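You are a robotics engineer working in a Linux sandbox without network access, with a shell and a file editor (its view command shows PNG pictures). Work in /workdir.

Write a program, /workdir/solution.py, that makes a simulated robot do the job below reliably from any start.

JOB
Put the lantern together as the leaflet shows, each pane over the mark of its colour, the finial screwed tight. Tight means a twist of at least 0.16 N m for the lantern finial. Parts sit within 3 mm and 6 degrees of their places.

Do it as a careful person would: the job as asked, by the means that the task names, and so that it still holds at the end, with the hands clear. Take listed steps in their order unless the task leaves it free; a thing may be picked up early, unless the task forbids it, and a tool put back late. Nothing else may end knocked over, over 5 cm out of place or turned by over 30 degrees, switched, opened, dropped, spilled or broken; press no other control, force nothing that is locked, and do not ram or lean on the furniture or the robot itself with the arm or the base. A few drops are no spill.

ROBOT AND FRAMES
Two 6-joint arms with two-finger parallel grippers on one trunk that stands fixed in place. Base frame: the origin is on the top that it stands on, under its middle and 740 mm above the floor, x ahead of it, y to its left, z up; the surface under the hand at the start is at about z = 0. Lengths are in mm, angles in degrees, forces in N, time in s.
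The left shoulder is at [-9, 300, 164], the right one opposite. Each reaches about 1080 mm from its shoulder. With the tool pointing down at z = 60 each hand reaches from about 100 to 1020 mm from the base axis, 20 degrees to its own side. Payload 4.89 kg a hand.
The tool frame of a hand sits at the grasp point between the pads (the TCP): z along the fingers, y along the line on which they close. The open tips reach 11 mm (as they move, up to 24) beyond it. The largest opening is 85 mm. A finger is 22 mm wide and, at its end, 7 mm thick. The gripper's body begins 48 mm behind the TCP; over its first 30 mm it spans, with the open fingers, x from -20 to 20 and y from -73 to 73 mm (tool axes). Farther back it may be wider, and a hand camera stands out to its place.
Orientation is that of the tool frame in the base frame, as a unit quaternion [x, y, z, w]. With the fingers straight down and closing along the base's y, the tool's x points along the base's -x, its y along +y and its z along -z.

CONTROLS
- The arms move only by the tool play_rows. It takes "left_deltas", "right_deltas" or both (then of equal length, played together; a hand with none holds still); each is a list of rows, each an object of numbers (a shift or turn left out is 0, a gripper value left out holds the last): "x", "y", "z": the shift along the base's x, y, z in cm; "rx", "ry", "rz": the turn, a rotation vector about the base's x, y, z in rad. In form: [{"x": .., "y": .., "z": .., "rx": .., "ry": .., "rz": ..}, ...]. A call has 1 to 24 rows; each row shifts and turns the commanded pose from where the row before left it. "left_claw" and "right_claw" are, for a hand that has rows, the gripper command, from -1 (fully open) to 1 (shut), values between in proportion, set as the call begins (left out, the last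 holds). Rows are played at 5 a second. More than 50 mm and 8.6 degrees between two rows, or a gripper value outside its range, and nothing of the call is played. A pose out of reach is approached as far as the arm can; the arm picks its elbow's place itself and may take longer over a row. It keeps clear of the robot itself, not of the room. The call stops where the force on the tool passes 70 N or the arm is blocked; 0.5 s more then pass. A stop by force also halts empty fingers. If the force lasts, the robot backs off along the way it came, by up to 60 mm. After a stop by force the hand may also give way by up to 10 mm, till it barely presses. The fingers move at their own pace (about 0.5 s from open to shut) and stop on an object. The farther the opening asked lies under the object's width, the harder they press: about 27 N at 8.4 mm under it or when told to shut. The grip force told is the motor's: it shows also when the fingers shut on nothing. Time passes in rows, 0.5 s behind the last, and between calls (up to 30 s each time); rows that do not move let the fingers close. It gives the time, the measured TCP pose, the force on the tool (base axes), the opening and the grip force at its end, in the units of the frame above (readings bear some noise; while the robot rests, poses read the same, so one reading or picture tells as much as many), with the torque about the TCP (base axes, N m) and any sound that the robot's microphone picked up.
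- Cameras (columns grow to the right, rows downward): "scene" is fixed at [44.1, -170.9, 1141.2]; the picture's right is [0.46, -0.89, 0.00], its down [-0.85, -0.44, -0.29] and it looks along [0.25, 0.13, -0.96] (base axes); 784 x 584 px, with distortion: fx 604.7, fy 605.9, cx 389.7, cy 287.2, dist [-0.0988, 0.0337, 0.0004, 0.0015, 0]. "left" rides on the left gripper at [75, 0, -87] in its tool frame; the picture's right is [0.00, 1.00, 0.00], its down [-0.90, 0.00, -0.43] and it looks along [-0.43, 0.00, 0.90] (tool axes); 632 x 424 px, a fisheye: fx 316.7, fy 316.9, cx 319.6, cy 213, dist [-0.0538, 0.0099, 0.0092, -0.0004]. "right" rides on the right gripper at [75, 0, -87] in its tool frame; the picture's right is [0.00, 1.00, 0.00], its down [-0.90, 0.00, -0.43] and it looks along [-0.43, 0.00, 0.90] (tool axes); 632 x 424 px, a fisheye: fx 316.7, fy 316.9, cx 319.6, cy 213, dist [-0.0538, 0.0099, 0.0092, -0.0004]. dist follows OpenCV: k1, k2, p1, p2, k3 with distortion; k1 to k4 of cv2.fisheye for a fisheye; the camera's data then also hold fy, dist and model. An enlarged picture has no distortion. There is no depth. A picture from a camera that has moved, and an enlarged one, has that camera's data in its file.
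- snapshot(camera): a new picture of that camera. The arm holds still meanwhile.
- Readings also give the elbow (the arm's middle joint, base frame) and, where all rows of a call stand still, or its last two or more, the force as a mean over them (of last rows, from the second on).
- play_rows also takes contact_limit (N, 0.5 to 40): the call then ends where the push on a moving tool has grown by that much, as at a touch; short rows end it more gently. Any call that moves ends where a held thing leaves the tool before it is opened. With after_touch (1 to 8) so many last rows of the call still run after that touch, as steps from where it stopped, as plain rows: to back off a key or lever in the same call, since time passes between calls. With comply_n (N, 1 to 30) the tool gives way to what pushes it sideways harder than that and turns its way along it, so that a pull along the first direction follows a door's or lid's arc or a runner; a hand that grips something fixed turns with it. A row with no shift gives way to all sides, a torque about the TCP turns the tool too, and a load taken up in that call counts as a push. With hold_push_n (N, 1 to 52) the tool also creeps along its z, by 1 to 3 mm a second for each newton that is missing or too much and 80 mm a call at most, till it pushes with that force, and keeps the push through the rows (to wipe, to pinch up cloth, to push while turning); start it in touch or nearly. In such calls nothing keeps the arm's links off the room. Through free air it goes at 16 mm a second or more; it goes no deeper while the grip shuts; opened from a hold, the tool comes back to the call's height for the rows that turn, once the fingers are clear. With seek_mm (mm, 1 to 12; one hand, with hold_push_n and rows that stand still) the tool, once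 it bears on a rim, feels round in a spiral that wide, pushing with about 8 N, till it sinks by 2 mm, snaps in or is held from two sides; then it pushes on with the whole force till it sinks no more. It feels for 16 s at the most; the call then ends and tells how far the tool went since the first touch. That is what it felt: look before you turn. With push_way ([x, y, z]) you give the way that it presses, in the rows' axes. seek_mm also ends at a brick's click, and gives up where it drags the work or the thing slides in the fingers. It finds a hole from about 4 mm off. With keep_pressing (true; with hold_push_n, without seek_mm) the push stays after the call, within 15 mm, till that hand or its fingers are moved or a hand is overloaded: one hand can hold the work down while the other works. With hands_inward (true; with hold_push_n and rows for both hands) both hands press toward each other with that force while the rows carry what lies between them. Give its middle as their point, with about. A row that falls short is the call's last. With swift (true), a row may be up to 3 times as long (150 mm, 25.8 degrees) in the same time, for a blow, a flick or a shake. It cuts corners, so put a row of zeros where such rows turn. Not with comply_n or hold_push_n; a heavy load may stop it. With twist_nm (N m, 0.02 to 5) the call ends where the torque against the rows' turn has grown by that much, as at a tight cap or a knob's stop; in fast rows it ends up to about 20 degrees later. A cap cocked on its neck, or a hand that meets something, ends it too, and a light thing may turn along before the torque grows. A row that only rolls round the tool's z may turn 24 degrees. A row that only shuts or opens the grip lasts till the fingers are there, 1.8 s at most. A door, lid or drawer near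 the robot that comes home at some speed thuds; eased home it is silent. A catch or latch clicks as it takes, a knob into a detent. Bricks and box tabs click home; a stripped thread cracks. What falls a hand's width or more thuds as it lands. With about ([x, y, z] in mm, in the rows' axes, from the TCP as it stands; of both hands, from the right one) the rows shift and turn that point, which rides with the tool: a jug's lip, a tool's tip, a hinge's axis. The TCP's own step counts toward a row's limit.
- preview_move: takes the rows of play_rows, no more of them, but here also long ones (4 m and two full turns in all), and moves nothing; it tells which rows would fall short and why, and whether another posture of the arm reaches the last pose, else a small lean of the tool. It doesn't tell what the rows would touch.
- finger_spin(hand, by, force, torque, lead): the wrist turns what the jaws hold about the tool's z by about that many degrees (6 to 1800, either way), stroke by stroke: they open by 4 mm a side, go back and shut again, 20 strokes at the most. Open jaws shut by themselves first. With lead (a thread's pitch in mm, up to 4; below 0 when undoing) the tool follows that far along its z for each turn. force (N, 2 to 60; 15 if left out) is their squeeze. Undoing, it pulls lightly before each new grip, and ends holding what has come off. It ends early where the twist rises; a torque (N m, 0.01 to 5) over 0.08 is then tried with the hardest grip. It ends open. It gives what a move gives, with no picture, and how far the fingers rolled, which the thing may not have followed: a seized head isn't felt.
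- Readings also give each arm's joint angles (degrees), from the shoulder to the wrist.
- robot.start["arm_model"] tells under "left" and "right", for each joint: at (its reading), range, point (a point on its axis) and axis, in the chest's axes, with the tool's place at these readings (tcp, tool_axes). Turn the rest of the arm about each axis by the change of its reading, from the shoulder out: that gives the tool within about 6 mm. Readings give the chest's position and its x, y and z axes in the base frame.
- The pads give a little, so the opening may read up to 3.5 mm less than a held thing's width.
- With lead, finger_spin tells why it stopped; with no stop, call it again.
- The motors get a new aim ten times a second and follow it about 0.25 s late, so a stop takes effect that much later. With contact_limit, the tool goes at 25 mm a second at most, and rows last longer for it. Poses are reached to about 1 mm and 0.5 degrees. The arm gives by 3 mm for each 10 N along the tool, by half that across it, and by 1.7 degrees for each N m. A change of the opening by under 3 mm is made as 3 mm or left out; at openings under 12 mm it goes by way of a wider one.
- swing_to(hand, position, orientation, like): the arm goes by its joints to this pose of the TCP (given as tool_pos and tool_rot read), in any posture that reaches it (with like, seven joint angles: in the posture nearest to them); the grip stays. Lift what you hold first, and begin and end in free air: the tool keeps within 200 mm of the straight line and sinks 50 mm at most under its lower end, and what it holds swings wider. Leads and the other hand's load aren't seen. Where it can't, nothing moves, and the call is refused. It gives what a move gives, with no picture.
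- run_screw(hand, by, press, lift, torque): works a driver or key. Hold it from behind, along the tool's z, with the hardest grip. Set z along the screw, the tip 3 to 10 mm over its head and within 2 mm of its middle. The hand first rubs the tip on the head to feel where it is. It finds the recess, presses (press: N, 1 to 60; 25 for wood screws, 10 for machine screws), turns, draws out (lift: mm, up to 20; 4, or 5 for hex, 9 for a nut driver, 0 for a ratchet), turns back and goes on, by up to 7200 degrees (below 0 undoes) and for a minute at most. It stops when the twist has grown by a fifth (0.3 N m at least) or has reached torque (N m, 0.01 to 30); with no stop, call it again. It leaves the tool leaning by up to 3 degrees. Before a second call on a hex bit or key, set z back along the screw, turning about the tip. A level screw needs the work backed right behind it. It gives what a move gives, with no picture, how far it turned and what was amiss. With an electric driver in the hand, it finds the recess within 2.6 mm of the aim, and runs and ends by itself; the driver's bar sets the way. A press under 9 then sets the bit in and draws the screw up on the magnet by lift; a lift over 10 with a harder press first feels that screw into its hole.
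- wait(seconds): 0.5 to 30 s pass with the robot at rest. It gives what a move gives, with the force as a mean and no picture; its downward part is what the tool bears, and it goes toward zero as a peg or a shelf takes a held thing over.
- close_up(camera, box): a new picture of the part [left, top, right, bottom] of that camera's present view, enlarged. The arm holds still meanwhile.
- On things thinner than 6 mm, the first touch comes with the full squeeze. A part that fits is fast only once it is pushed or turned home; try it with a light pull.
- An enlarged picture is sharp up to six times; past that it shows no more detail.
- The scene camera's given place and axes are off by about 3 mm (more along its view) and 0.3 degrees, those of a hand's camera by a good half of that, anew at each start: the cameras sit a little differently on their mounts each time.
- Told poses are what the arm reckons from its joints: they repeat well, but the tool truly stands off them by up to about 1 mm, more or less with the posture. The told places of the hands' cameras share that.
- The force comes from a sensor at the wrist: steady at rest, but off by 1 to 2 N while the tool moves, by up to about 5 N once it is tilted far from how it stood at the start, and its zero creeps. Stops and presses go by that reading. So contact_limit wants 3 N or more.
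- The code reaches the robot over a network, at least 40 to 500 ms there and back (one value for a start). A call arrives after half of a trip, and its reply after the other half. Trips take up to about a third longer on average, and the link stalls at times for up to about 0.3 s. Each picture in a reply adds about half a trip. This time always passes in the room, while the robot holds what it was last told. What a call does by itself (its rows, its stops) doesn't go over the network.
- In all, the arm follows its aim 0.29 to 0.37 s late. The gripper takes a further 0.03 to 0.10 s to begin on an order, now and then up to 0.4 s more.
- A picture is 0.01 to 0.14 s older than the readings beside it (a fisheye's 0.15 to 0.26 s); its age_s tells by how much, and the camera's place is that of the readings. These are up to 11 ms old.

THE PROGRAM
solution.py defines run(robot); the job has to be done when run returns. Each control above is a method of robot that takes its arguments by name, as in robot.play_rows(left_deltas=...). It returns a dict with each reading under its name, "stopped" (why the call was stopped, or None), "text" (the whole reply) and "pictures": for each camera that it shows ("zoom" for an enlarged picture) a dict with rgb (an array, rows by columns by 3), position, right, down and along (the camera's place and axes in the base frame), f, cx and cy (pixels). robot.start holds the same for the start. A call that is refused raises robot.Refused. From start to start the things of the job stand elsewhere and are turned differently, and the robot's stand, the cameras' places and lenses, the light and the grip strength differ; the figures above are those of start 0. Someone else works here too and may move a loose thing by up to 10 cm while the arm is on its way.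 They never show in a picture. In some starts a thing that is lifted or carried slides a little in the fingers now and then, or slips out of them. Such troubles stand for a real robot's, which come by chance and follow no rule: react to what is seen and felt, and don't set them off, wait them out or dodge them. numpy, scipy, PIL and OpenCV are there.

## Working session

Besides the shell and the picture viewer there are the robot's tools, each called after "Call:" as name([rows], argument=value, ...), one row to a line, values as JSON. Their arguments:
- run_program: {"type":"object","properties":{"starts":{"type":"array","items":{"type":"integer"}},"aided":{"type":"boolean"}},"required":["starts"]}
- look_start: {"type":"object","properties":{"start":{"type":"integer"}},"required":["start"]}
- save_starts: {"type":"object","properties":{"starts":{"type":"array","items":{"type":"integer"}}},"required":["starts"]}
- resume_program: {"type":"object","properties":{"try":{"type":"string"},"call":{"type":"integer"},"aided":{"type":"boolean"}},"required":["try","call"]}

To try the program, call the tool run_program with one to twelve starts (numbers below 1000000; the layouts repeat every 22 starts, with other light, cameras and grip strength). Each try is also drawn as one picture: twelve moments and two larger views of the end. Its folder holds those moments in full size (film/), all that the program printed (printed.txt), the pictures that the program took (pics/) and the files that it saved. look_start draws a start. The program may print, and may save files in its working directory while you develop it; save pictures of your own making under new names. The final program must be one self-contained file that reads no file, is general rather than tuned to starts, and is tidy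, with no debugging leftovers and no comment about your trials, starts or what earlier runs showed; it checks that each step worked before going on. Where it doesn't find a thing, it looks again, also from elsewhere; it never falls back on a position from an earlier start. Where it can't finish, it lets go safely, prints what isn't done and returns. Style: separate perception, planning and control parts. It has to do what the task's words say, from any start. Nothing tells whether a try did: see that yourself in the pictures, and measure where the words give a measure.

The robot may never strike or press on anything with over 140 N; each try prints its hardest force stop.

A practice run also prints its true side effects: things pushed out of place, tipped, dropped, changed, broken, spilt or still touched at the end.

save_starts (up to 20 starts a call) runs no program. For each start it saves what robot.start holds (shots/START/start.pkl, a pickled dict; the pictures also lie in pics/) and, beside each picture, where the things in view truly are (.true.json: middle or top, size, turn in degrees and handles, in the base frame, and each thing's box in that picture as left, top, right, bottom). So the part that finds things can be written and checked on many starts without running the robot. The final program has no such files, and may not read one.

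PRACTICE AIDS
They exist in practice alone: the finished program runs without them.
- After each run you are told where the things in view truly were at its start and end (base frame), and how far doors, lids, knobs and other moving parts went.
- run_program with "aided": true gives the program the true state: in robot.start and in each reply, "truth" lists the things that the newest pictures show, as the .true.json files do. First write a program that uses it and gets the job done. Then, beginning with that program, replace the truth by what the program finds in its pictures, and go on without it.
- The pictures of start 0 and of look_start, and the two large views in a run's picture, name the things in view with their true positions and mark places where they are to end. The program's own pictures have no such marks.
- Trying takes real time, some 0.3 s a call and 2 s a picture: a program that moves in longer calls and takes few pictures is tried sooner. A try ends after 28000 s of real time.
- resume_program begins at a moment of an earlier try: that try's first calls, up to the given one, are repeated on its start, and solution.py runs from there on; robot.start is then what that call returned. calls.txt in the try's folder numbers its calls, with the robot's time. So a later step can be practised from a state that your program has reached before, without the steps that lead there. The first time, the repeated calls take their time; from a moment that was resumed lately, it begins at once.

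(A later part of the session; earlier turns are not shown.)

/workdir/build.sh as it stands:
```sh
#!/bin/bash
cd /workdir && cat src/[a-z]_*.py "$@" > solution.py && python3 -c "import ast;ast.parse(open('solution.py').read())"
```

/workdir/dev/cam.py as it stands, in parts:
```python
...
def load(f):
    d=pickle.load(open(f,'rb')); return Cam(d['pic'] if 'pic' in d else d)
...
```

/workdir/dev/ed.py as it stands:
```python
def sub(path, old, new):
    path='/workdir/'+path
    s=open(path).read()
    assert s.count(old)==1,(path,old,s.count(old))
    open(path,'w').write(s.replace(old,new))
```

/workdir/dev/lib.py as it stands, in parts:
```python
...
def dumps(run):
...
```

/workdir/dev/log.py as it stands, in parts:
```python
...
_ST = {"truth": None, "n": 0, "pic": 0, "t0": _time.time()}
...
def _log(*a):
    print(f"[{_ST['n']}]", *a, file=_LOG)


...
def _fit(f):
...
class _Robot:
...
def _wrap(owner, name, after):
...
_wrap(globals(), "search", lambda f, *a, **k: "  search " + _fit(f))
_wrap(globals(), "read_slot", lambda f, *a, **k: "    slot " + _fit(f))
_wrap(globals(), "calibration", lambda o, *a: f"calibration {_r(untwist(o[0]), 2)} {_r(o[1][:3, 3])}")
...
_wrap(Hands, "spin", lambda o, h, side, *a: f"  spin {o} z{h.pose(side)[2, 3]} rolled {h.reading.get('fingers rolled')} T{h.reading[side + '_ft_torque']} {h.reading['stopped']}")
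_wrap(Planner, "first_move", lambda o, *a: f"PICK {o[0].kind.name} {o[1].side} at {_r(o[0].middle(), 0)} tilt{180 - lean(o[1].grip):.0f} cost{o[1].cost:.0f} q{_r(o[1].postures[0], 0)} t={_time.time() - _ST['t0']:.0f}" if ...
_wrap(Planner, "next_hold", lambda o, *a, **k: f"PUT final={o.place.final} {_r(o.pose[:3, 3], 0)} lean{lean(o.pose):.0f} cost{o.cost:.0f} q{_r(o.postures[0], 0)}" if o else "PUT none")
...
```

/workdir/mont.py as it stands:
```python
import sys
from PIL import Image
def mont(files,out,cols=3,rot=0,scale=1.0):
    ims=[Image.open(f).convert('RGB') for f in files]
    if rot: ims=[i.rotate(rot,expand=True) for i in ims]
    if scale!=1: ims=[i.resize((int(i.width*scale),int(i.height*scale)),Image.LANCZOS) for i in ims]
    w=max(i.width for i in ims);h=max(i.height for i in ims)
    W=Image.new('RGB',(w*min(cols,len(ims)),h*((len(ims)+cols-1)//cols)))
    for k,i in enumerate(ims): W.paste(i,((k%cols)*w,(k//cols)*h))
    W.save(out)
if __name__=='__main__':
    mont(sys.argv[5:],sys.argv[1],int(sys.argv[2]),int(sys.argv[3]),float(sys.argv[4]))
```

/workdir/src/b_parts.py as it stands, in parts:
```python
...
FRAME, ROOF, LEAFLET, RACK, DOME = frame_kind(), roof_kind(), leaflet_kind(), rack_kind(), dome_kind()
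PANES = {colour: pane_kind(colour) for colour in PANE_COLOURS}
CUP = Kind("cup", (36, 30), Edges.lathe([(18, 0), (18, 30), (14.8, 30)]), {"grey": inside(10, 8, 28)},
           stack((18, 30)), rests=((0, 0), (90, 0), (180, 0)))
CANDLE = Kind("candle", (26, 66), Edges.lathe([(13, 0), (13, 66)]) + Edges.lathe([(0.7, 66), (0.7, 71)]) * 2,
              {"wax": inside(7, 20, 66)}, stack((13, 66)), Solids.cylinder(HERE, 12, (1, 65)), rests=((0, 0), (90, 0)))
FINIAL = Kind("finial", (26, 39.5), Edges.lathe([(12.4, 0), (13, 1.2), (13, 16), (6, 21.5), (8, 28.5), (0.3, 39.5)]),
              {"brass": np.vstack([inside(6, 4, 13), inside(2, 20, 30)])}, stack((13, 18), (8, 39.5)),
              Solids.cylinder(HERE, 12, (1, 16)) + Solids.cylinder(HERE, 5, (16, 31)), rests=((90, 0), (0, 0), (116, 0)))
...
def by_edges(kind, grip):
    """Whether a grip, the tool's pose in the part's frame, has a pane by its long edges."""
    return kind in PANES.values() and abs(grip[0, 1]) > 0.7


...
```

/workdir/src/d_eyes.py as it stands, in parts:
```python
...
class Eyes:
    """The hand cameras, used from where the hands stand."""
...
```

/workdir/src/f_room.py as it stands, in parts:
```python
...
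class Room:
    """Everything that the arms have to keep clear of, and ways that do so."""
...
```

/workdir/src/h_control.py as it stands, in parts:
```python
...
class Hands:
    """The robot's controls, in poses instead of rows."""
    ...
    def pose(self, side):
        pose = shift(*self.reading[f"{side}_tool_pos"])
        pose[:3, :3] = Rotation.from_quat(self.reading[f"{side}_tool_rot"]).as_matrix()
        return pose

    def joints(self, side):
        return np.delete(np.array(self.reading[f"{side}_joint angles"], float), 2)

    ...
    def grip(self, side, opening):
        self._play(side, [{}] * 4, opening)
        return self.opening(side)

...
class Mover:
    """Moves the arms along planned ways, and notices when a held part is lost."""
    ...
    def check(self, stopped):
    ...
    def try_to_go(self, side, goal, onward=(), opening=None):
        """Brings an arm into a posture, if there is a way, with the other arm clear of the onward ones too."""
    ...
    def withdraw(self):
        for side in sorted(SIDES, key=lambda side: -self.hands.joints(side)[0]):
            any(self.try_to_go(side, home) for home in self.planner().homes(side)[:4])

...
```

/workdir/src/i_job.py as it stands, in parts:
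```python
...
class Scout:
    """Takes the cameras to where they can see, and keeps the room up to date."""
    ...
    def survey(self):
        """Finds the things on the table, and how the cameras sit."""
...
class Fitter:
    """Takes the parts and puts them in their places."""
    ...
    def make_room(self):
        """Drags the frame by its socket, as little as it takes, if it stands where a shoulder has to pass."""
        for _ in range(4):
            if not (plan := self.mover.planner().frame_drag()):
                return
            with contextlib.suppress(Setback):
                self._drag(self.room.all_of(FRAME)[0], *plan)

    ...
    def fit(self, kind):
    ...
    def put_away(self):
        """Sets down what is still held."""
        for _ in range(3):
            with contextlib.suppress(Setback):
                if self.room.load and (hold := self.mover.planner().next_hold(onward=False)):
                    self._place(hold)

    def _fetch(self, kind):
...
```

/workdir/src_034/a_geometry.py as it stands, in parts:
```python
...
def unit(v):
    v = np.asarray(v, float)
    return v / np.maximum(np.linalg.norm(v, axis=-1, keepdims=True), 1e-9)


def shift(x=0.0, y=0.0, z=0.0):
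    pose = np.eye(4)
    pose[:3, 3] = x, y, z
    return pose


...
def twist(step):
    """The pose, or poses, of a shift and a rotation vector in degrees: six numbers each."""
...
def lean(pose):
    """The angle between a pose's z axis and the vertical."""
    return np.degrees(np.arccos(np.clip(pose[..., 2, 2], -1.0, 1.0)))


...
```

```bash
cd /workdir && cat > dev/exp11.py <<'E'


# ---- experiment: let go of each part once in mid-air, then let the program recover
_KINDS = [CUP, CANDLE, PANES["red"], PANES["red"], PANES["yellow"], ROOF, DOME, FINIAL]


def run(robot):
    robot = _Robot(robot)
    hands, room = Hands(robot), Room(robot.start)
    mover = Mover(hands, room)
    eyes = Eyes(robot, hands, room)
    scout = Scout(eyes, mover, room)
    fitter = Fitter(scout, mover, room)
    rng = np.random.default_rng(int(abs(robot.start["left_tool_pos"][0] * 10 + robot.start["pictures"]["left"]["rgb"].sum())))
    scout.survey()
    fitter.make_room()
    for kind in _KINDS:
        try:
            if kind is not ROOF:
                with contextlib.suppress(Setback):
                    fitter._fetch(kind)
                    side = room.load.side
                    now = hands.pose(side)
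                    away = rng.choice([10, 30, 60, 90]) * unit(np.r_[rng.normal(size=2), 0])
                    goal = shift(*away[:2], rng.uniform(-20, 30) if kind not in PANES.values() else rng.uniform(0, 30)) @ now @ twist([0, 0, 0, *rng.normal(size=3) * 5])
                    mover.try_to_go(side, room.arms[side].joints(goal))
                    hands.grip(side, room.load.width + 12)
                    hands.grip(side, 0)
                    _log(f"DROP {kind.name}")
                    mover.check(None)
            fitter.fit(kind)
            _log(f"DONE {kind.name}")
        except Stuck as e:
            _log(f"FAILED {kind.name} {e}")
            fitter.put_away()
    mover.withdraw()
    _log(f"END t={_time.time() - _ST['t0']:.0f}")
E
python3 - <<'E'
exec(open('/workdir/dev/ed.py').read())
sub('/workdir/dev/log.py','''_wrap(globals(), "read_slot"''','''_wrap(globals(), "search_fallen", lambda f, v, *a, **k: f"  fallen{len(v)} " + _fit(f))
_wrap(globals(), "read_slot"''')
sub('/workdir/dev/log.py','''tilt{180 - lean(o[1].grip):.0f} cost''','''tilt{180 - lean(o[1].grip):.0f}{'E' * by_edges(o[0].kind, o[1].grip)} cost''')
E
./build.sh dev/log.py dev/exp11.py && python3 -c "import solution" && cat dev/rev.py; rm -f log.txt dump.pkl
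```

```text
"""Compact review of run logs: python3 dev/rev.py runs/023* ..."""
import sys,re,ast,os
import numpy as np
for d in sys.argv[1:]:
    L=open(os.path.join(d,'log.txt')).read().splitlines()
    print('=====',d,L[-1][:80])
    surveyed=False; seq=[]; nb=0
    for k,l in enumerate(L):
        n=l.split(']')[0]+']'
        m=re.search(r'err(\[[^\]]*\])',l); e=np.array(ast.literal_eval(m.group(1))) if m else None
        if 'SURVEY' in l:
            surveyed=True; print(n,'survey done; bad searches',nb); continue
        if 'PICK' in l and 'none' not in l:
            m=re.search(r'PICK (.*?) (left|right) .*tilt(\d+)',l); seq.append(f"{n}{m.group(1).replace(' pane','')}:{m.group(2)[0]}{m.group(3) if m.group(3)!='0' else ''}"); continue
        if 'PUT final=False' in l: seq[-1]+='~'; continue
        show=False
        if '!' in l or 'NO WAY' in l or 'none' in l: show=True
        if 'STOP' in l and 'torque asked' not in l: show=True
        if ' sink h' in l and float(re.search(r'h(-?[\d.]+)',l.split('sink')[1]).group(1))>2: show=True
        if 'search' in l and not surveyed or 'measure' in l or 'search' in l and 'GOOD' in l and 'measure' not in L[min(k+1,len(L)-1)]:
            if 'bad' in l:
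                nb+=1; show=surveyed and ' v0.0' not in l
            elif surveyed and e is not None and 2.2<np.abs(e[:2]).max(): show=True
            elif 'frame' in l and float(re.search(r' p([\d.]+)',l).group(1))<0.6: show=True
        if 'in_hand' in l:
            dd=np.array(ast.literal_eval(re.search(r' d(\[[^\]]*\])',l).group(1)))
            show='bad' in l or (e is not None and (np.abs(e[:2]).max()>1.7 or abs(e[2])>2.5)) or np.abs(dd).max()>2.5
        if 'confirm' in l:
            dd=np.array(ast.literal_eval(re.search(r' d(\[[^\]]*\])',l).group(1)))
            show='bad' in l or np.abs(dd).max()>2
        if show: print(l[:170])
    print(' '.join(seq))
Traceback (most recent call last):
  File "<stdin>", line 2, in <module>
  File "<string>", line 3, in sub
FileNotFoundError: [Errno 2] No such file or directory: '/workdir//workdir/dev/log.py'
```

Call:
run_program(starts=[242,244,246,248,250,252], aided=true)

```text
start 242: the program ran to its end; ended at 2783 s after 751 calls; force stops 0; side effects: none; picture: runs/036_start242/film.png
truly, at the start (base frame, mm): lantern frame middle [326.0, -89.0, 58.0], turned 148.0 degrees; lantern pane middle [238.0, -290.0, 58.0], turned 12.0 degrees; lantern pane middle [359.0, 127.0, 58.0], turned 11.0 degrees; lantern roof middle [186.0, 239.0, 61.0], turned -156.0 degrees; lantern pane middle [369.0, 80.0, 58.0], turned 11.0 degrees; lantern pane middle [228.0, -243.0, 58.0], turned 12.0 degrees; lantern candle middle [245.0, -566.0, 36.0], turned 7.0 degrees; lantern pane middle [350.0, 174.0, 58.0], turned 11.0 degrees; lantern pane middle [248.0, -337.0, 58.0], turned 12.0 degrees; lantern pane middle [341.0, 221.0, 58.0], turned 11.0 degrees; candle cup middle [373.0, -283.0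, 15.0], turned -28.0 degrees; lantern dome middle [472.0, -248.0, 17.0], turned -145.0 degrees; lantern pane middle [258.0, -384.0, 58.0], turned 12.0 degrees; lantern finial middle [391.0, -431.0, 13.0], turned -137.0 degrees; leaflet middle [626.0, -106.0, 133.0], turned -89.0 degrees; pane holder middle [355.0, 150.0, 14.0], turned -79.0 degrees
truly, at the end (base frame, mm): lantern frame middle [327.0, -90.0, 58.0], turned 148.0 degrees; lantern pane middle [359.0, 127.0, 58.0], turned 11.0 degrees; lantern roof middle [327.0, -90.0, 168.0], turned -165.0 degrees; lantern pane middle [295.0, -143.0, 70.0], turned -32.0 degrees; lantern pane middle [350.0, 169.0, 57.0], turned 11.0 degrees; lantern pane middle [247.0, -337.0, 58.0], turned 12.0 degrees; lantern pane middle [404.0, 183.0, 2.0], turned 12.0 degrees; candle cup middle [489.0, 218.0, 15.0], turned -15.0 degrees; lantern dome middle [327.0, -91.0, 199.0], turned -84.0 degrees; lantern pane middle [258.0, -384.0, 58.0], turned 13.0 degrees; lantern finial middle [327.0, -90.0, 235.0], turned -42.0 degrees; pane holder middle [242.0, -313.0, 14.0], turned -77.0 degrees
cup: it is not where it was
cup: it is not where it was
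cup: it is not where it was
cup: it is not where it was
cup: it is not where it was
cup: it is not where it was
cup: it is not where it was
cup: it is not where it was
cup: it is not where it was
roof: the fingers did not close on it
roof: it is not where it was
roof: it does not go home

start 244: the program ran to its end; ended at 2842 s after 710 calls; force stops 0; side effects: none; picture: runs/036_start244/film.png
truly, at the start (base frame, mm): lantern frame middle [286.0, -203.0, 58.0], turned -144.0 degrees; lantern pane middle [270.0, -415.0, 58.0], turned -2.0 degrees; lantern pane middle [351.0, -3.0, 58.0], turned 14.0 degrees; lantern roof middle [186.0, 151.0, 61.0], turned 0.0 degrees; lantern pane middle [363.0, -50.0, 58.0], turned 14.0 degrees; lantern pane middle [272.0, -367.0, 58.0], turned -2.0 degrees; lantern candle middle [196.0, -604.0, 36.0], turned 70.0 degrees; lantern pane middle [339.0, 43.0, 58.0], turned 14.0 degrees; lantern pane middle [268.0, -463.0, 58.0], turned -2.0 degrees; lantern pane middle [327.0, 90.0, 58.0], turned 14.0 degrees; candle cup middle [364.0, -516.0, 15.0], turned 56.0 degrees; lantern dome middle [387.0, -745.0, 17.0], turned -25.0 degrees; lantern pane middle [266.0, -511.0, 58.0], turned -2.0 degrees; lantern finial middle [371.0, -599.0, 13.0], turned -151.0 degrees; leaflet middle [531.0, -102.0, 133.0], turned -86.0 degrees; pane holder middle [345.0, 20.0, 14.0], turned -76.0 degrees
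truly, at the end (base frame, mm): lantern frame middle [286.0, -202.0, 58.0], turned -144.0 degrees; lantern pane middle [250.0, -152.0, 70.0], turned 36.0 degrees; lantern pane middle [350.0, 2.0, 57.0], turned 14.0 degrees; lantern roof middle [286.0, -202.0, 168.0], turned -53.0 degrees; lantern pane middle [351.0, 0.0, 73.0], turned 14.0 degrees; lantern pane middle [225.0, -192.0, 70.0], turned 81.0 degrees; lantern candle middle [171.0, -562.0, 13.0], turned 31.0 degrees; lantern pane middle [339.0, 43.0, 58.0], turned 14.0 degrees; lantern pane middle [268.0, -463.0, 58.0], turned -2.0 degrees; lantern pane middle [320.0, 173.0, 2.0], turned 147.0 degrees; candle cup middle [286.0, -202.0, 39.0], turned 170.0 degrees; lantern dome middle [286.0, -202.0, 199.0], turned 15.0 degrees; lantern pane middle [266.0, -511.0, 58.0], turned -2.0 degrees; lantern finial middle [286.0, -202.0, 235.0], turned -154.0 degrees; pane holder middle [269.0, -439.0, 14.0], turned -92.0 degrees; leaflet middle [531.0, -102.0, 133.0], turned -86.0 degrees
candle: no way to fit it is known
candle: no way to fit it is known
candle: no way to fit it is known
candle: no way to fit it is known
candle: no way to fit it is known
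candle: no way to fit it is known
candle: no way to fit it is known
candle: no way to fit it is known
candle: it is not where it was
candle: no way to fit it is known
candle: no way to fit it is known
candle: no way to fit it is known
red pane: it is not where it was
red pane: it is not where it was
red pane: no way to fit it is known
red pane: no way to fit it is known
red pane: no way to fit it is known
red pane: no way to fit it is known
red pane: no way to fit it is known
red pane: no way to fit it is known
red pane: no way to fit it is known
red pane: no way to fit it is known
red pane: no way to fit it is known

start 246: the program ran to its end; ended at 2432 s after 590 calls; force stops 0; side effects: none; picture: runs/036_start246/film.png
truly, at the start (base frame, mm): lantern frame middle [304.0, -140.0, 58.0], turned 58.0 degrees; lantern pane middle [324.0, -355.0, 58.0], turned 28.0 degrees; lantern pane middle [288.0, 61.0, 58.0], turned -7.0 degrees; lantern roof middle [355.0, 335.0, 61.0], turned 87.0 degrees; lantern pane middle [282.0, 13.0, 58.0], turned -7.0 degrees; lantern pane middle [302.0, -313.0, 58.0], turned 28.0 degrees; lantern candle middle [196.0, -361.0, 36.0], turned 25.0 degrees; lantern pane middle [294.0, 108.0, 58.0], turned -7.0 degrees; lantern pane middle [347.0, -397.0, 58.0], turned 28.0 degrees; lantern pane middle [300.0, 156.0, 58.0], turned -7.0 degrees; candle cup middle [187.0, -581.0, 15.0], turned 129.0 degrees; lantern dome middle [472.0, -647.0, 17.0], turned 51.0 degrees; lantern pane middle [369.0, -440.0, 58.0], turned 28.0 degrees; lantern finial middle [258.0, -634.0, 13.0], turned -7.0 degrees; leaflet middle [585.0, -106.0, 133.0], turned -93.0 degrees; pane holder middle [291.0, 85.0, 14.0],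 turned -97.0 degrees
truly, at the end (base frame, mm): lantern frame middle [304.0, -140.0, 58.0], turned 58.0 degrees; lantern pane middle [357.0, -173.0, 70.0], turned 58.0 degrees; lantern pane middle [288.0, 59.0, 58.0], turned -7.0 degrees; lantern roof middle [304.0, -139.0, 168.0], turned 103.0 degrees; lantern pane middle [251.0, -107.0, 70.0], turned 58.0 degrees; lantern pane middle [308.0, -309.0, 32.0], turned 6.0 degrees; lantern candle middle [305.0, -139.0, 65.0], turned 29.0 degrees; lantern pane middle [294.0, 109.0, 58.0], turned -7.0 degrees; lantern pane middle [347.0, -397.0, 58.0], turned 28.0 degrees; lantern pane middle [365.0, -125.0, 70.0], turned -77.0 degrees; candle cup middle [305.0, -139.0, 39.0], turned 40.0 degrees; lantern dome middle [304.0, -139.0, 199.0], turned 106.0 degrees; lantern pane middle [369.0, -440.0, 58.0], turned 28.0 degrees; lantern finial middle [304.0, -139.0, 235.0], turned -76.0 degrees; pane holder middle [336.0, -376.0, 14.0], turned -62.0 degrees

start 248: the program ran to its end; ended at 2417 s after 699 calls; force stops 0; side effects: none; picture: runs/036_start248/film.png
truly, at the start (base frame, mm): lantern frame middle [313.0, 198.0, 58.0], turned 6.0 degrees; lantern pane middle [249.0, 21.0, 58.0], turned 36.0 degrees; lantern pane middle [388.0, 386.0, 58.0], turned 9.0 degrees; lantern roof middle [305.0, 673.0, 61.0], turned 93.0 degrees; lantern pane middle [396.0, 339.0, 58.0], turned 9.0 degrees; lantern pane middle [221.0, 60.0, 58.0], turned 36.0 degrees; lantern candle middle [166.0, -269.0, 36.0], turned 171.0 degrees; lantern pane middle [381.0, 434.0, 58.0], turned 9.0 degrees; lantern pane middle [277.0, -18.0, 58.0], turned 36.0 degrees; lantern pane middle [374.0, 481.0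, 58.0], turned 9.0 degrees; candle cup middle [414.0, -194.0, 15.0], turned 87.0 degrees; lantern dome middle [334.0, -322.0, 17.0], turned 4.0 degrees; lantern pane middle [305.0, -57.0, 58.0], turned 36.0 degrees; lantern finial middle [493.0, -6.0, 13.0], turned -3.0 degrees; pane holder middle [263.0, 1.0, 14.0], turned -54.0 degrees; leaflet middle [607.0, 317.0, 133.0], turned -108.0 degrees
truly, at the end (base frame, mm): lantern frame middle [313.0, 198.0, 58.0], turned 6.0 degrees; lantern pane middle [307.0, 259.0, 70.0], turned -174.0 degrees; lantern pane middle [388.0, 386.0, 58.0], turned 9.0 degrees; lantern roof middle [313.0, 198.0, 168.0], turned 6.0 degrees; lantern pane middle [320.0, 137.0, 70.0], turned 6.0 degrees; lantern pane middle [337.0, 86.0, 2.0], turned 85.0 degrees; lantern pane middle [381.0, 434.0, 58.0], turned 9.0 degrees; lantern pane middle [277.0, -19.0, 58.0], turned 36.0 degrees; lantern pane middle [362.0, 158.0, 70.0], turned 51.0 degrees; lantern dome middle [313.0, 197.0, 199.0], turned 163.0 degrees; lantern pane middle [305.0, -58.0, 58.0], turned 36.0 degrees; lantern finial middle [313.0, 198.0, 235.0], turned -25.0 degrees; leaflet middle [607.0, 317.0, 133.0], turned -108.0 degrees; pane holder middle [385.0, 410.0, 14.0], turned -81.0 degrees
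cup: it is not where it was
cup: it is not where it was
cup: it is not where it was
red pane: it does not go home
yellow pane: it slipped out of the fingers

start 250: the program ran to its end; ended at 2775 s after 753 calls; force stops 0; side effects: none; picture: runs/036_start250/film.png
truly, at the start (base frame, mm): lantern frame middle [280.0, -78.0, 58.0], turned 82.0 degrees; lantern pane middle [275.0, -251.0, 58.0], turned 0.0 degrees; lantern pane middle [267.0, 178.0, 58.0], turned -15.0 degrees; lantern roof middle [423.0, 419.0, 61.0], turned -126.0 degrees; lantern pane middle [254.0, 132.0, 58.0], turned -15.0 degrees; lantern pane middle [275.0, -203.0, 58.0], turned 0.0 degrees; lantern candle middle [385.0, -209.0, 36.0], turned 134.0 degrees; lantern pane middle [279.0, 225.0, 58.0], turned -15.0 degrees; lantern pane middle [275.0, -299.0, 58.0], turned 0.0 degrees; lantern pane middle [291.0, 271.0, 58.0], turned -15.0 degrees; candle cup middle [129.0, -306.0, 15.0], turned 25.0 degrees; lantern dome middle [479.0, -443.0, 17.0], turned -113.0 degrees; lantern pane middle [275.0, -347.0, 58.0], turned 0.0 degrees; lantern finial middle [309.0, -515.0, 13.0], turned 100.0 degrees; leaflet middle [610.0, 26.0, 133.0], turned -99.0 degrees; pane holder middle [273.0, 201.0, 14.0], turned -105.0 degrees
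truly, at the end (base frame, mm): lantern frame middle [277.0, -79.0, 58.0], turned 82.0 degrees; lantern pane middle [338.0, -88.0, 70.0], turned 82.0 degrees; lantern pane middle [267.0, 181.0, 58.0], turned -15.0 degrees; lantern roof middle [277.0, -79.0, 168.0], turned -143.0 degrees; lantern pane middle [255.0, 136.0, 57.0], turned 165.0 degrees; lantern pane middle [287.0, -252.0, 30.0], turned 42.0 degrees; lantern candle middle [277.0, -79.0, 65.0], turned 98.0 degrees; lantern pane middle [279.0, 225.0, 58.0], turned -15.0 degrees; lantern pane middle [275.0, -298.0, 58.0], turned 0.0 degrees; lantern pane middle [327.0, -42.0, 70.0], turned -53.0 degrees; candle cup middle [277.0, -79.0, 39.0], turned 68.0 degrees; lantern dome middle [277.0, -79.0, 199.0], turned -144.0 degrees; lantern pane middle [275.0, -347.0, 58.0], turned 0.0 degrees; lantern finial middle [277.0, -79.0, 235.0], turned -85.0 degrees; pane holder middle [275.0, -275.0, 14.0], turned -90.0 degrees
cup: it is not where it was
cup: it is not where it was
cup: it is not where it was
cup: it is not where it was
cup: it is not where it was
red pane: it is not where it was
red pane: it is not where it was
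red pane: it is not where it was
red pane: it is not where it was
red pane: it is not where it was
red pane: it is not where it was
red pane: it is not where it was
red pane: it is not where it was
red pane: it is not where it was
red pane: it is not where it was
red pane: it is not where it was

start 252: the program ran to its end; ended at 3689 s after 876 calls; force stops 0; side effects: none; picture: runs/036_start252/film.png
truly, at the start (base frame, mm): lantern frame middle [218.0, 208.0, 58.0], turned 55.0 degrees; lantern pane middle [224.0, -7.0, 58.0], turned -6.0 degrees; lantern pane middle [275.0, 401.0, 58.0], turned 0.0 degrees; lantern roof middle [200.0, 649.0, 61.0], turned 7.0 degrees; lantern pane middle [275.0, 353.0, 58.0], turned 0.0 degrees; lantern pane middle [229.0, 40.0, 58.0], turned -6.0 degrees; lantern candle middle [510.0, -313.0, 36.0], turned 9.0 degrees; lantern pane middle [275.0, 449.0, 58.0], turned 0.0 degrees; lantern pane middle [219.0, -55.0, 58.0], turned -6.0 degrees; lantern pane middle [275.0, 497.0, 58.0], turned 0.0 degrees; candle cup middle [499.0, -39.0, 15.0], turned 178.0 degrees; lantern dome middle [417.0, -226.0, 17.0], turned -39.0 degrees; lantern pane middle [215.0, -103.0, 58.0], turned -6.0 degrees; lantern finial middle [412.0, 8.0, 13.0], turned -43.0 degrees; pane holder middle [275.0, 425.0, 14.0], turned -90.0 degrees; leaflet middle [578.0, 296.0, 133.0], turned -104.0 degrees
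truly, at the end (base frame, mm): lantern frame middle [223.0, 183.0, 58.0], turned 58.0 degrees; lantern pane middle [222.0, -2.0, 57.0], turned 174.0 degrees; lantern pane middle [275.0, 401.0, 58.0], turned 0.0 degrees; lantern roof middle [223.0, 183.0, 168.0], turned -31.0 degrees; lantern pane middle [171.0, 216.0, 70.0], turned 57.0 degrees; lantern pane middle [244.0, -22.0, 69.0], turned -4.0 degrees; lantern candle middle [224.0, 184.0, 60.0], turned 56.0 degrees; lantern pane middle [275.0, 449.0, 58.0], turned 0.0 degrees; lantern pane middle [220.0, -55.0, 58.0], turned -6.0 degrees; candle cup middle [424.0, -25.0, 18.0], turned 118.0 degrees; lantern dome middle [223.0, 183.0, 199.0], turned 39.0 degrees; lantern pane middle [215.0, -103.0, 58.0], turned -6.0 degrees; lantern finial middle [223.0, 183.0, 235.0], turned -175.0 degrees; leaflet middle [578.0, 296.0, 133.0], turned -104.0 degrees; pane holder middle [275.0, 425.0, 14.0], turned -90.0 degrees
cup: no way to fit it is known
cup: no way to fit it is known
cup: no way to fit it is known
cup: no way to fit it is known
cup: no way to fit it is known
cup: no way to fit it is known
cup: no way to fit it is known
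cup: no way to fit it is known
cup: no way to fit it is known
cup: no way to fit it is known
cup: no way to fit it is known
cup: no way to fit it is known
candle: it slipped out of the fingers
red pane: it is not where it was
roof: it slipped out of the fingers
```

```bash
cd /workdir && python3 - <<'E'
exec(open('/workdir/dev/ed.py').read())
sub('dev/log.py','''_wrap(globals(), "read_slot"''','''_wrap(globals(), "search_fallen", lambda f, v, *a, **k: f"  fallen{len(v)} " + _fit(f))
_wrap(globals(), "read_slot"''')
sub('dev/log.py','''tilt{180 - lean(o[1].grip):.0f} cost''','''tilt{180 - lean(o[1].grip):.0f}{'E' * by_edges(o[0].kind, o[1].grip)} cost''')
E
awk '/SURVEY/{f=1} f' runs/036_start242/log.txt | grep -v "    slot\|slide off" | cut -c1-190 | head -150
```

```text
[72] SURVEY leaflet [627.0, -104.0]; roof [186.0, 239.0]; frame [327.0, -90.0]; rack [355.0, 151.0]; red pane [369.0, 80.0]; blue pane [360.0, 127.0]; green pane [350.0, 174.0]; yellow pane 
[72] PICK cup left at [374.0, -284.0, 15.0] tilt0 cost-7 q[56.0, 47.0, 70.0, 117.0, 90.0, 28.0] t=195
[77]   measure cup [373.2, -282.2, 14.9] yaw1.7 lean0.0 s0.96 p1.00 v1.00 m200 GOOD pic77 err[0.2, 0.8, -0.1] T(yaw-28 tilt0)
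[80]     feel left touched=False off[0.0, 0.0, 0.1] F[0.1, 0.3, -0.2]
[81]   grip 0 -> 34.4
[84]   grip 48 -> 48.5
[85]   grip 0 -> 0.0
[85] DROP cup
[117] PICK cup right at [381.0, -341.0, 16.0] tilt50 cost20 q[19.0, 11.0, 144.0, 150.0, 128.0, 98.0] t=550
[120]   search cup [382.2, -342.3, 16.2] yaw-77.3 lean87.8 s0.79 p0.99 v1.00 m85 GOOD pic120 err[1.2, -2.3, -1.8] T(yaw13 tilt91)
[120]   measure cup [382.2, -342.3, 16.2] yaw-77.3 lean87.8 s0.79 p0.99 v1.00 m85 GOOD pic120 err[1.2, -2.3, -1.8] T(yaw13 tilt91)
[120]   !_fetch Setback it is not where it was
[120] PICK cup right at [382.0, -342.0, 16.0] tilt40 cost20 q[-38.0, 10.0, 138.0, 107.0, 62.0, 29.0] t=595
[123]   search cup [380.8, -340.3, 16.4] yaw102.6 lean87.8 s0.75 p1.00 v1.00 m71 GOOD pic123 err[-0.2, -0.3, -1.6] T(yaw13 tilt91)
[123]   measure cup [380.8, -340.3, 16.4] yaw102.6 lean87.8 s0.75 p1.00 v1.00 m71 GOOD pic123 err[-0.2, -0.3, -1.6] T(yaw13 tilt91)
[123]   !_fetch Setback it is not where it was
[123] PICK cup right at [381.0, -340.0, 16.0] tilt50 cost18 q[19.0, 11.0, 144.0, 150.0, 128.0, 98.0] t=627
[126]   search cup [382.2, -342.6, 16.2] yaw-77.6 lean87.8 s0.79 p0.97 v1.00 m85 GOOD pic126 err[1.2, -2.6, -1.8] T(yaw13 tilt91)
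[126]   measure cup [382.2, -342.6, 16.2] yaw-77.6 lean87.8 s0.79 p0.97 v1.00 m85 GOOD pic126 err[1.2, -2.6, -1.8] T(yaw13 tilt91)
[126]   !_fetch Setback it is not where it was
[126] PICK cup right at [382.0, -343.0, 16.0] tilt40 cost21 q[-38.0, 10.0, 138.0, 107.0, 62.0, 29.0] t=652
[129]   search cup [381.3, -340.3, 16.3] yaw102.6 lean87.8 s0.76 p1.00 v1.00 m72 GOOD pic129 err[0.3, -0.3, -1.7] T(yaw13 tilt91)
[129]   measure cup [381.3, -340.3, 16.3] yaw102.6 lean87.8 s0.76 p1.00 v1.00 m72 GOOD pic129 err[0.3, -0.3, -1.7] T(yaw13 tilt91)
[129]   !_fetch Setback it is not where it was
[129] PICK cup right at [381.0, -340.0, 16.0] tilt50 cost18 q[19.0, 11.0, 144.0, 150.0, 128.0, 98.0] t=684
[132]   search cup [382.2, -343.7, 15.6] yaw-76.0 lean87.8 s0.81 p0.98 v1.00 m85 GOOD pic132 err[1.2, -3.7, -2.4] T(yaw13 tilt91)
[132]   measure cup [382.2, -343.7, 15.6] yaw-76.0 lean87.8 s0.81 p0.98 v1.00 m85 GOOD pic132 err[1.2, -3.7, -2.4] T(yaw13 tilt91)
[132]   !_fetch Setback it is not where it was
[132] PICK cup right at [382.0, -344.0, 16.0] tilt40 cost20 q[-37.0, 10.0, 137.0, 106.0, 63.0, 28.0] t=711
[135]   search cup [381.2, -340.5, 15.7] yaw102.6 lean87.8 s0.73 p1.00 v1.00 m67 GOOD pic135 err[0.2, -0.5, -2.3] T(yaw13 tilt91)
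[135]   measure cup [381.2, -340.5, 15.7] yaw102.6 lean87.8 s0.73 p1.00 v1.00 m67 GOOD pic135 err[0.2, -0.5, -2.3] T(yaw13 tilt91)
[135]   !_fetch Setback it is not where it was
[135] PICK cup right at [381.0, -340.0, 16.0] tilt50 cost18 q[19.0, 11.0, 144.0, 150.0, 128.0, 98.0] t=736
[138]   search cup [382.2, -343.3, 15.5] yaw102.5 lean87.8 s0.68 p0.99 v1.00 m100 GOOD pic138 err[1.2, -3.3, -2.5] T(yaw13 tilt91)
[138]   measure cup [382.2, -343.3, 15.5] yaw102.5 lean87.8 s0.68 p0.99 v1.00 m100 GOOD pic138 err[1.2, -3.3, -2.5] T(yaw13 tilt91)
[142]     feel right touched=False off[0.5, 0.2, -1.1] F[-0.2, 0.0, -0.6]
[143]   grip 0 -> 35.9
[144] PUT final=False [170.0, 40.0, 0.0] lean0 cost17 q[60.0, 39.0, 87.0, 76.0, 90.0, 0.0]
[147]   in_hand d[-3.1, 0.7, -0.8, 0.4, 6.8, -0.1] cup [171.1, 40.8, 84.2] yaw-120.2 lean6.9 s0.45 p1.00 v0.94 m17 bad pic147 err[0.1, -1.2, -5.8] T(yaw-177 tilt176)
[149]     feel right touched=False off[-0.2, -0.2, 1.1] F[-0.7, -0.5, -1.0]
[151]     feel right touched=False off[-0.2, -0.2, -0.3] F[-0.9, -1.1, -0.6]
[151]   sink h-3.3 cup
[152]   grip 45.0 -> 45.6
[153] PICK cup right at [170.0, 40.0, 15.0] tilt0 cost-9 q[60.0, 14.0, 126.0, 140.0, 90.0, 0.0] t=823
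[155]   search cup [171.6, 41.5, 14.7] yaw-175.5 lean180.0 s0.78 p1.00 v1.00 m78 GOOD pic155 err[0.6, -0.5, -1.3] T(yaw-177 tilt176)
[155]   measure cup [171.6, 41.5, 14.7] yaw-175.5 lean180.0 s0.78 p1.00 v1.00 m78 GOOD pic155 err[0.6, -0.5, -1.3] T(yaw-177 tilt176)
[155]   !_fetch Setback it is not where it was
[155] PICK cup left at [172.0, 41.0, 15.0] tilt135 cost14 q[64.0, 28.0, 106.0, 90.0, 105.0, -16.0] t=860
[159]   measure cup [170.7, 43.0, 14.4] yaw124.8 lean180.0 s1.00 p1.00 v1.00 m87 GOOD pic159 err[-0.3, 1.0, -1.6] T(yaw-177 tilt176)
[162]     feel left touched=False off[-0.5, 0.5, -0.0] F[0.2, -0.5, 0.9]
[163]   grip 0 -> 35.9
[164] PUT final=False [490.0, 235.0, 18.0] lean90 cost20 q[-17.0, 17.0, 134.0, 135.0, 47.0, -113.0]
[167]   in_hand d[-0.4, -0.1, -0.1, -0.1, 0.2, -0.0] cup [489.8, 220.2, 88.0] yaw-90.0 lean90.3 s0.89 p1.00 v0.86 m58 GOOD pic167 err[-0.2, -0.8, 0.0] T(yaw180 tilt90)
[169]     feel left touched=False off[0.4, 0.0, 0.6] F[1.2, 0.1, 0.4]
[171]     feel left touched=True off[-0.3, 0.4, 2.8] F[1.3, 0.3, 0.6]
[171]   sink h-0.2 cup
[172]   grip 45.0 -> 45.2
[173] PICK cup left at [490.0, 220.0, 18.0] tilt40 cost18 q[30.0, 32.0, 106.0, 107.0, 132.0, -48.0] t=985
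[175]   search cup [493.1, 220.1, 17.7] yaw89.8 lean90.0 s0.62 p0.95 v1.00 m44 GOOD pic175 err[0.1, 0.1, -0.3] T(yaw180 tilt92)
[175]   measure cup [493.1, 220.1, 17.7] yaw89.8 lean90.0 s0.62 p0.95 v1.00 m44 GOOD pic175 err[0.1, 0.1, -0.3] T(yaw180 tilt92)
[175]   !_fetch Setback it is not where it was
[175] PICK cup left at [493.0, 220.0, 18.0] tilt50 cost16 q[-14.0, 16.0, 134.0, 138.0, 52.0, -109.0] t=1013
[177]   search cup [492.4, 219.3, 16.8] yaw-94.4 lean90.0 s0.61 p0.98 v1.00 m43 GOOD pic177 err[-0.6, -0.7, -1.2] T(yaw180 tilt92)
[177]   measure cup [492.4, 219.3, 16.8] yaw-94.4 lean90.0 s0.61 p0.98 v1.00 m43 GOOD pic177 err[-0.6, -0.7, -1.2] T(yaw180 tilt92)
[177]   !_fetch Setback it is not where it was
[177] PICK cup left at [492.0, 219.0, 17.0] tilt45 cost15 q[29.0, 29.0, 110.0, 117.0, 130.0, -57.0] t=1034
[180]   search cup [493.1, 220.3, 16.9] yaw-90.2 lean90.0 s0.64 p0.88 v1.00 m62 GOOD pic180 err[0.1, 0.3, -1.1] T(yaw180 tilt92)
[180]   measure cup [493.1, 220.3, 16.9] yaw-90.2 lean90.0 s0.64 p0.88 v1.00 m62 GOOD pic180 err[0.1, 0.3, -1.1] T(yaw180 tilt92)
[183]     feel left touched=False off[-0.5, -0.3, 0.8] F[0.5, 0.0, 0.6]
[184]   grip 0 -> 35.9
[185] PUT final=False [490.0, 220.0, 0.0] lean0 cost18 q[30.0, 27.0, 117.0, 129.0, 133.0, 111.0]
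[188]   in_hand d[-0.7, 0.2, -0.2, -0.0, 5.5, -0.0] cup [490.0, 220.6, 84.4] yaw74.9 lean5.7 s0.90 p0.98 v0.85 m71 GOOD pic188 err[0.0, 1.6, 0.4] T(yaw-15 tilt2)
[190]     feel left touched=False off[-0.4, 0.5, -0.5] F[0.1, -0.5, 0.7]
[192]     feel left touched=True off[-0.3, -0.2, 4.2] F[0.6, -0.2, 1.2]
[192]   sink h1.2 cup
[193]   grip 45.0 -> 44.8
[194]   !fit Stuck the cup could not be fitted
[194] FAILED cup the cup could not be fitted
[194] PICK candle right at [244.0, -569.0, 33.0] tilt30 cost17 q[-46.0, -9.0, 144.0, 117.0, 115.0, -53.0] t=1100
[197]   measure candle [245.5, -566.5, 33.4] yaw-4.0 lean0.0 s0.91 p1.00 v1.00 m90 GOOD pic197 err[0.5, -0.5, -0.1] T(yaw7 tilt0)
[200]     feel right touched=False off[0.6, 0.0, 0.5] F[0.1, -0.2, 0.6]
[201]   grip 0 -> 26.0
[204]   grip 38 -> 38.4
[205]   grip 0 -> 0.0
[205] DROP candle
[216] PICK candle left at [182.0, -550.0, 35.0] tilt30 cost23 q[70.0, 66.0, 38.0, 127.0, 70.0, -41.0] t=1209
[220]   measure candle [181.0, -548.0, 35.3] yaw5.5 lean0.3 s0.93 p1.00 v1.00 m138 GOOD pic220 err[-0.0, 1.0, 1.8] T(yaw9 tilt0)
[223]     feel left touched=False off[0.2, -0.3, 20.5] F[0.4, 1.0, 0.4]
[224]   grip 0 -> 25.6
[225] PUT final=True [327.0, -90.0, 30.0] lean0 cost10 q[35.0, 14.0, 115.0, 132.0, 61.0, -86.0]
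[228]   measure frame [326.5, -89.0, 58.0] yaw147.9 lean0.0 s0.93 p1.00 v0.78 m353 GOOD pic228 err[0.5, -0.0, 0.0] T(yaw148 tilt0)
[229]   in_hand d[-0.6, 0.0, 0.1, 0.3, 0.5, -0.1] candle [327.4, -89.7, 170.6] yaw-122.6 lean0.7 s0.87 p0.95 v0.96 m140 GOOD pic229 err[0.4, 1.3, 2.1] T(yaw2 tilt1)
[232]     feel left touched=False off[0.6, -0.0, 0.2] F[0.5, 1.0, 0.0]
[235]     feel left touched=False off[0.3, 0.1, 0.1] F[0.4, 1.2, 1.9]
[235]   sink h-2.9 candle
[236]   grip 35.0 -> 35.1
[238]   confirm d[-0.8, 0.2, -2.8] candle [325.7, -88.9, 59.8] yaw-122.3 lean0.3 s0.94 p0.93 v0.82 m120 GOOD pic238 err[0.7, 1.1, 2.3] T(yaw2 tilt0)
[238] DONE candle
[238] PICK red pane left at [369.0, 80.0, 58.0] tilt0 cost-9 q[31.0, 4.0, 124.0, 127.0, 90.0, 42.0] t=1312
[241]   measure rack [354.5, 151.0, 14.0] yaw11.4 lean0.0 s0.93 p1.00 v0.73 m505 GOOD pic241 err[-0.5, 1.0, 0.0] T(yaw-79 tilt0)
[245]     feel left touched=False off[0.2, 0.8, 0.4] F[0.1, 0.5, -0.2]
[246]   grip 0 -> 4.0
[249]   grip 16 -> 16.0
[250]   grip 0 -> 0.0
[250] DROP red pane
[252]   measure rack [354.7, 150.9, 13.9] yaw11.4 lean0.0 s0.87 p1.00 v0.81 m475 GOOD pic252 err[-0.3, 0.9, -0.1] T(yaw-79 tilt0)
[255]   measure rack [354.7, 151.1, 13.7] yaw11.4 lean0.0 s0.95 p1.00 v0.80 m569 GOOD pic255 err[-0.3, 1.1, -0.3] T(yaw-79 tilt0)
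[259]   measure rack [354.8, 150.8, 13.6] yaw11.4 lean0.0 s0.90 p1.00 v0.80 m527 GOOD pic259 err[-0.2, 0.8, -0.4] T(yaw-79 tilt0)
[261]   measure rack [243.7, -314.5, 13.6] yaw12.0 lean0.0 s0.95 p1.00 v0.69 m497 GOOD pic261 err[0.7, -1.5, -0.4] T(yaw-78 tilt0)
[264]   measure rack [243.6, -314.5, 13.4] yaw12.0 lean0.0 s0.95 p1.00 v0.70 m499 GOOD pic264 err[0.6, -1.5, -0.6] T(yaw-78 tilt0)
[266]   measure rack [243.8, -314.4, 13.4] yaw12.0 lean0.0 s0.88 p1.00 v0.74 m466 GOOD pic266 err[0.8, -1.4, -0.6] T(yaw-78 tilt0)
[278] PICK red pane left at [239.0, -291.0, 57.0] tilt0 cost-5 q[65.0, 38.0, 75.0, 113.0, 90.0, -103.0] t=1617
[281]   search rack [242.7, -312.9, 13.2] yaw-168.1 lean0.0 s0.86 p1.00 v0.68 m405 GOOD pic281 err[-0.3, 0.1, -0.8] T(yaw-78 tilt0)
[281]   measure rack [242.7, -312.9, 13.2] yaw-168.1 lean0.0 s0.86 p1.00 v0.68 m405 GOOD pic281 err[-0.3, 0.1, -0.8] T(yaw-78 tilt0)
[284]     feel left touched=False off[0.1, -0.3, -0.2] F[0.1, 0.2, -0.4]
[285]   grip 0 -> 4.0
[286] PUT final=True [359.0, -37.0, 24.0] lean0 cost-1 q[42.0, 14.0, 109.0, 123.0, 90.0, 10.0]
[288]   measure frame [326.3, -88.5, 58.0] yaw147.8 lean0.0 s0.97 p1.00 v0.86 m481 GOOD pic288 err[0.3, 0.5, 0.0] T(yaw148 tilt0)
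[290]     feel left touched=False off[0.3, -0.2, 0.1] F[0.0, 0.8, -1.1]
[296]     feel left touched=True off[0.1, -0.3, 4.9] F[0.2, -0.3, -0.7]
[297]     feel left touched=True off[0.0, 0.3, 2.1] F[0.1, -0.2, -0.3]
[297]   sink h-0.9 red pane
[298]   grip 13.0 -> 12.7
[300]   confirm d[-0.3, 0.3, 0.1] red pane [359.0, -35.7, 69.6] yaw147.8 lean1.0 s1.00 p1.00 v0.71 m115 GOOD pic300 err[0.0, 0.3, -0.4] T(yaw148 tilt0)
[300] DONE red pane
[300] PICK red pane left at [350.0, 111.0, 48.0] tilt50 cost18 q[54.0, 14.0, 144.0, 175.0, 127.0, 63.0] t=1765
[303]   measure red pane [350.9, 111.3, 47.5] yaw-165.4 lean90.1 s0.87 p1.00 v1.00 m169 GOOD pic303 err[0.9, 0.3, -0.5] T(yaw-7 tilt90)
[306]     feel left touched=False off[-0.0, -1.0, 0.4] F[0.8, -0.6, 0.2]
[307]   grip 0 -> 4.0
[310]   grip 16 -> 16.0
[311]   grip 0 -> 0.0
[311] DROP red pane
[314]   measure rack [354.7, 151.0, 13.5] yaw11.4 lean0.0 s0.90 p1.00 v0.80 m517 GOOD pic314 err[-0.3, 0.0, -0.5] T(yaw-79 tilt0)
[317]   measure rack [354.7, 151.2, 13.4] yaw11.4 lean0.0 s0.97 p1.00 v0.83 m617 GOOD pic317 err[-0.3, 0.2, -0.6] T(yaw-79 tilt0)
[321]   measure rack [354.8, 151.0, 13.3] yaw11.4 lean0.0 s0.92 p1.00 v0.79 m514 GOOD pic321 err[-0.2, -0.0, -0.7] T(yaw-79 tilt0)
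[323]   measure rack [243.4, -314.5, 13.1] yaw12.0 lean0.0 s0.96 p1.00 v0.67 m483 GOOD pic323 err[0.4, -1.5, -0.9] T(yaw-78 tilt0)
[326]   measure rack [243.7, -314.4, 13.0] yaw12.0 lean0.0 s0.98 p1.00 v0.77 m581 GOOD pic326 err[0.7, -1.4, -1.0] T(yaw-78 tilt0)
[328]   measure rack [243.7, -314.3, 13.1] yaw12.0 lean0.0 s0.93 p1.00 v0.79 m557 GOOD pic328 err[0.7, -1.3, -0.9] T(yaw-78 tilt0)
[339] PICK red pane right at [300.0, 79.0, 35.0] tilt105 cost-2 q[55.0, 20.0, 119.0, 144.0, 96.0, 41.0] t=1992
[343]   search red pane [302.0, 78.0, 34.8] yaw14.0 lean67.7 s0.84 p1.00 v1.00 m122 GOOD pic343 err[2.0, -1.0, -1.2] T(yaw11 tilt68)
[343]   measure red pane [302.0, 78.0, 34.8] yaw14.0 lean67.7 s0.84 p1.00 v1.00 m122 GOOD pic343 err[2.0, -1.0, -1.2] T(yaw11 tilt68)
[347]     feel right touched=False off[-0.2, 0.4, -0.7] F[-0.6, -1.0, -0.2]
[348]   grip 0 -> 4.0
[349] PUT final=False [193.0, 79.0, 20.0] lean90 cost-2 q[60.0, 16.0, 120.0, 120.0, 90.0, 0.0]
[353]     feel right touched=False off[0.0, 1.1, 0.5] F[-0.8, -0.3, -0.7]
[355]     feel right touched=True off[0.5, 0.5, 1.6] F[-1.1, -0.8, 0.8]
[355]   sink h-1.4 red pane
[356]   grip 13.0 -> 12.7
[357] PICK red pane right at [170.0, 40.0, 20.0] tilt50 cost11 q[60.0, 37.0, 88.0, 85.0, 90.0, 0.0] t=2116
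[359]   search red pane [170.9, 39.5, 19.0] yaw60.4 lean90.0 s0.88 p1.00 v1.00 m146 GOOD pic359 err[0.9, -0.5, -1.0] T(yaw-31 tilt90)
```

```bash
cd /workdir && cat dev/show.py; python3 - <<'E'
exec(open('/workdir/dev/lib2.py').read())
D=dumps('036_start242'); print([n for n in D if 85<n<122])
E
```

```text
"""python3 dev/show.py cols scale run:n,n,n run:n ..."""
import sys; sys.path.insert(0,'/workdir/dev'); sys.path.insert(0,'/workdir')
from lib import *
from mont import mont
fs=[]
for a in sys.argv[3:]:
    r,ns=a.split(':'); r=glob.glob(f'/workdir/runs/{r}')[0]
    fs+=[picfile(r,int(n)) for n in ns.split(',')]
mont(fs,'/workdir/pics/m.png',int(sys.argv[1]),0,float(sys.argv[2]))
[89, 90, 91, 93, 97, 100, 103, 104, 105, 106, 108, 109, 111, 114, 117, 120]
```

```bash
cd /workdir && python3 dev/show.py 5 0.55 036_start242:89,90,91,93,97,100,103,104,105,106,108,109,111,114,117,120,123,175,177,180
```

```text
(no output)
```

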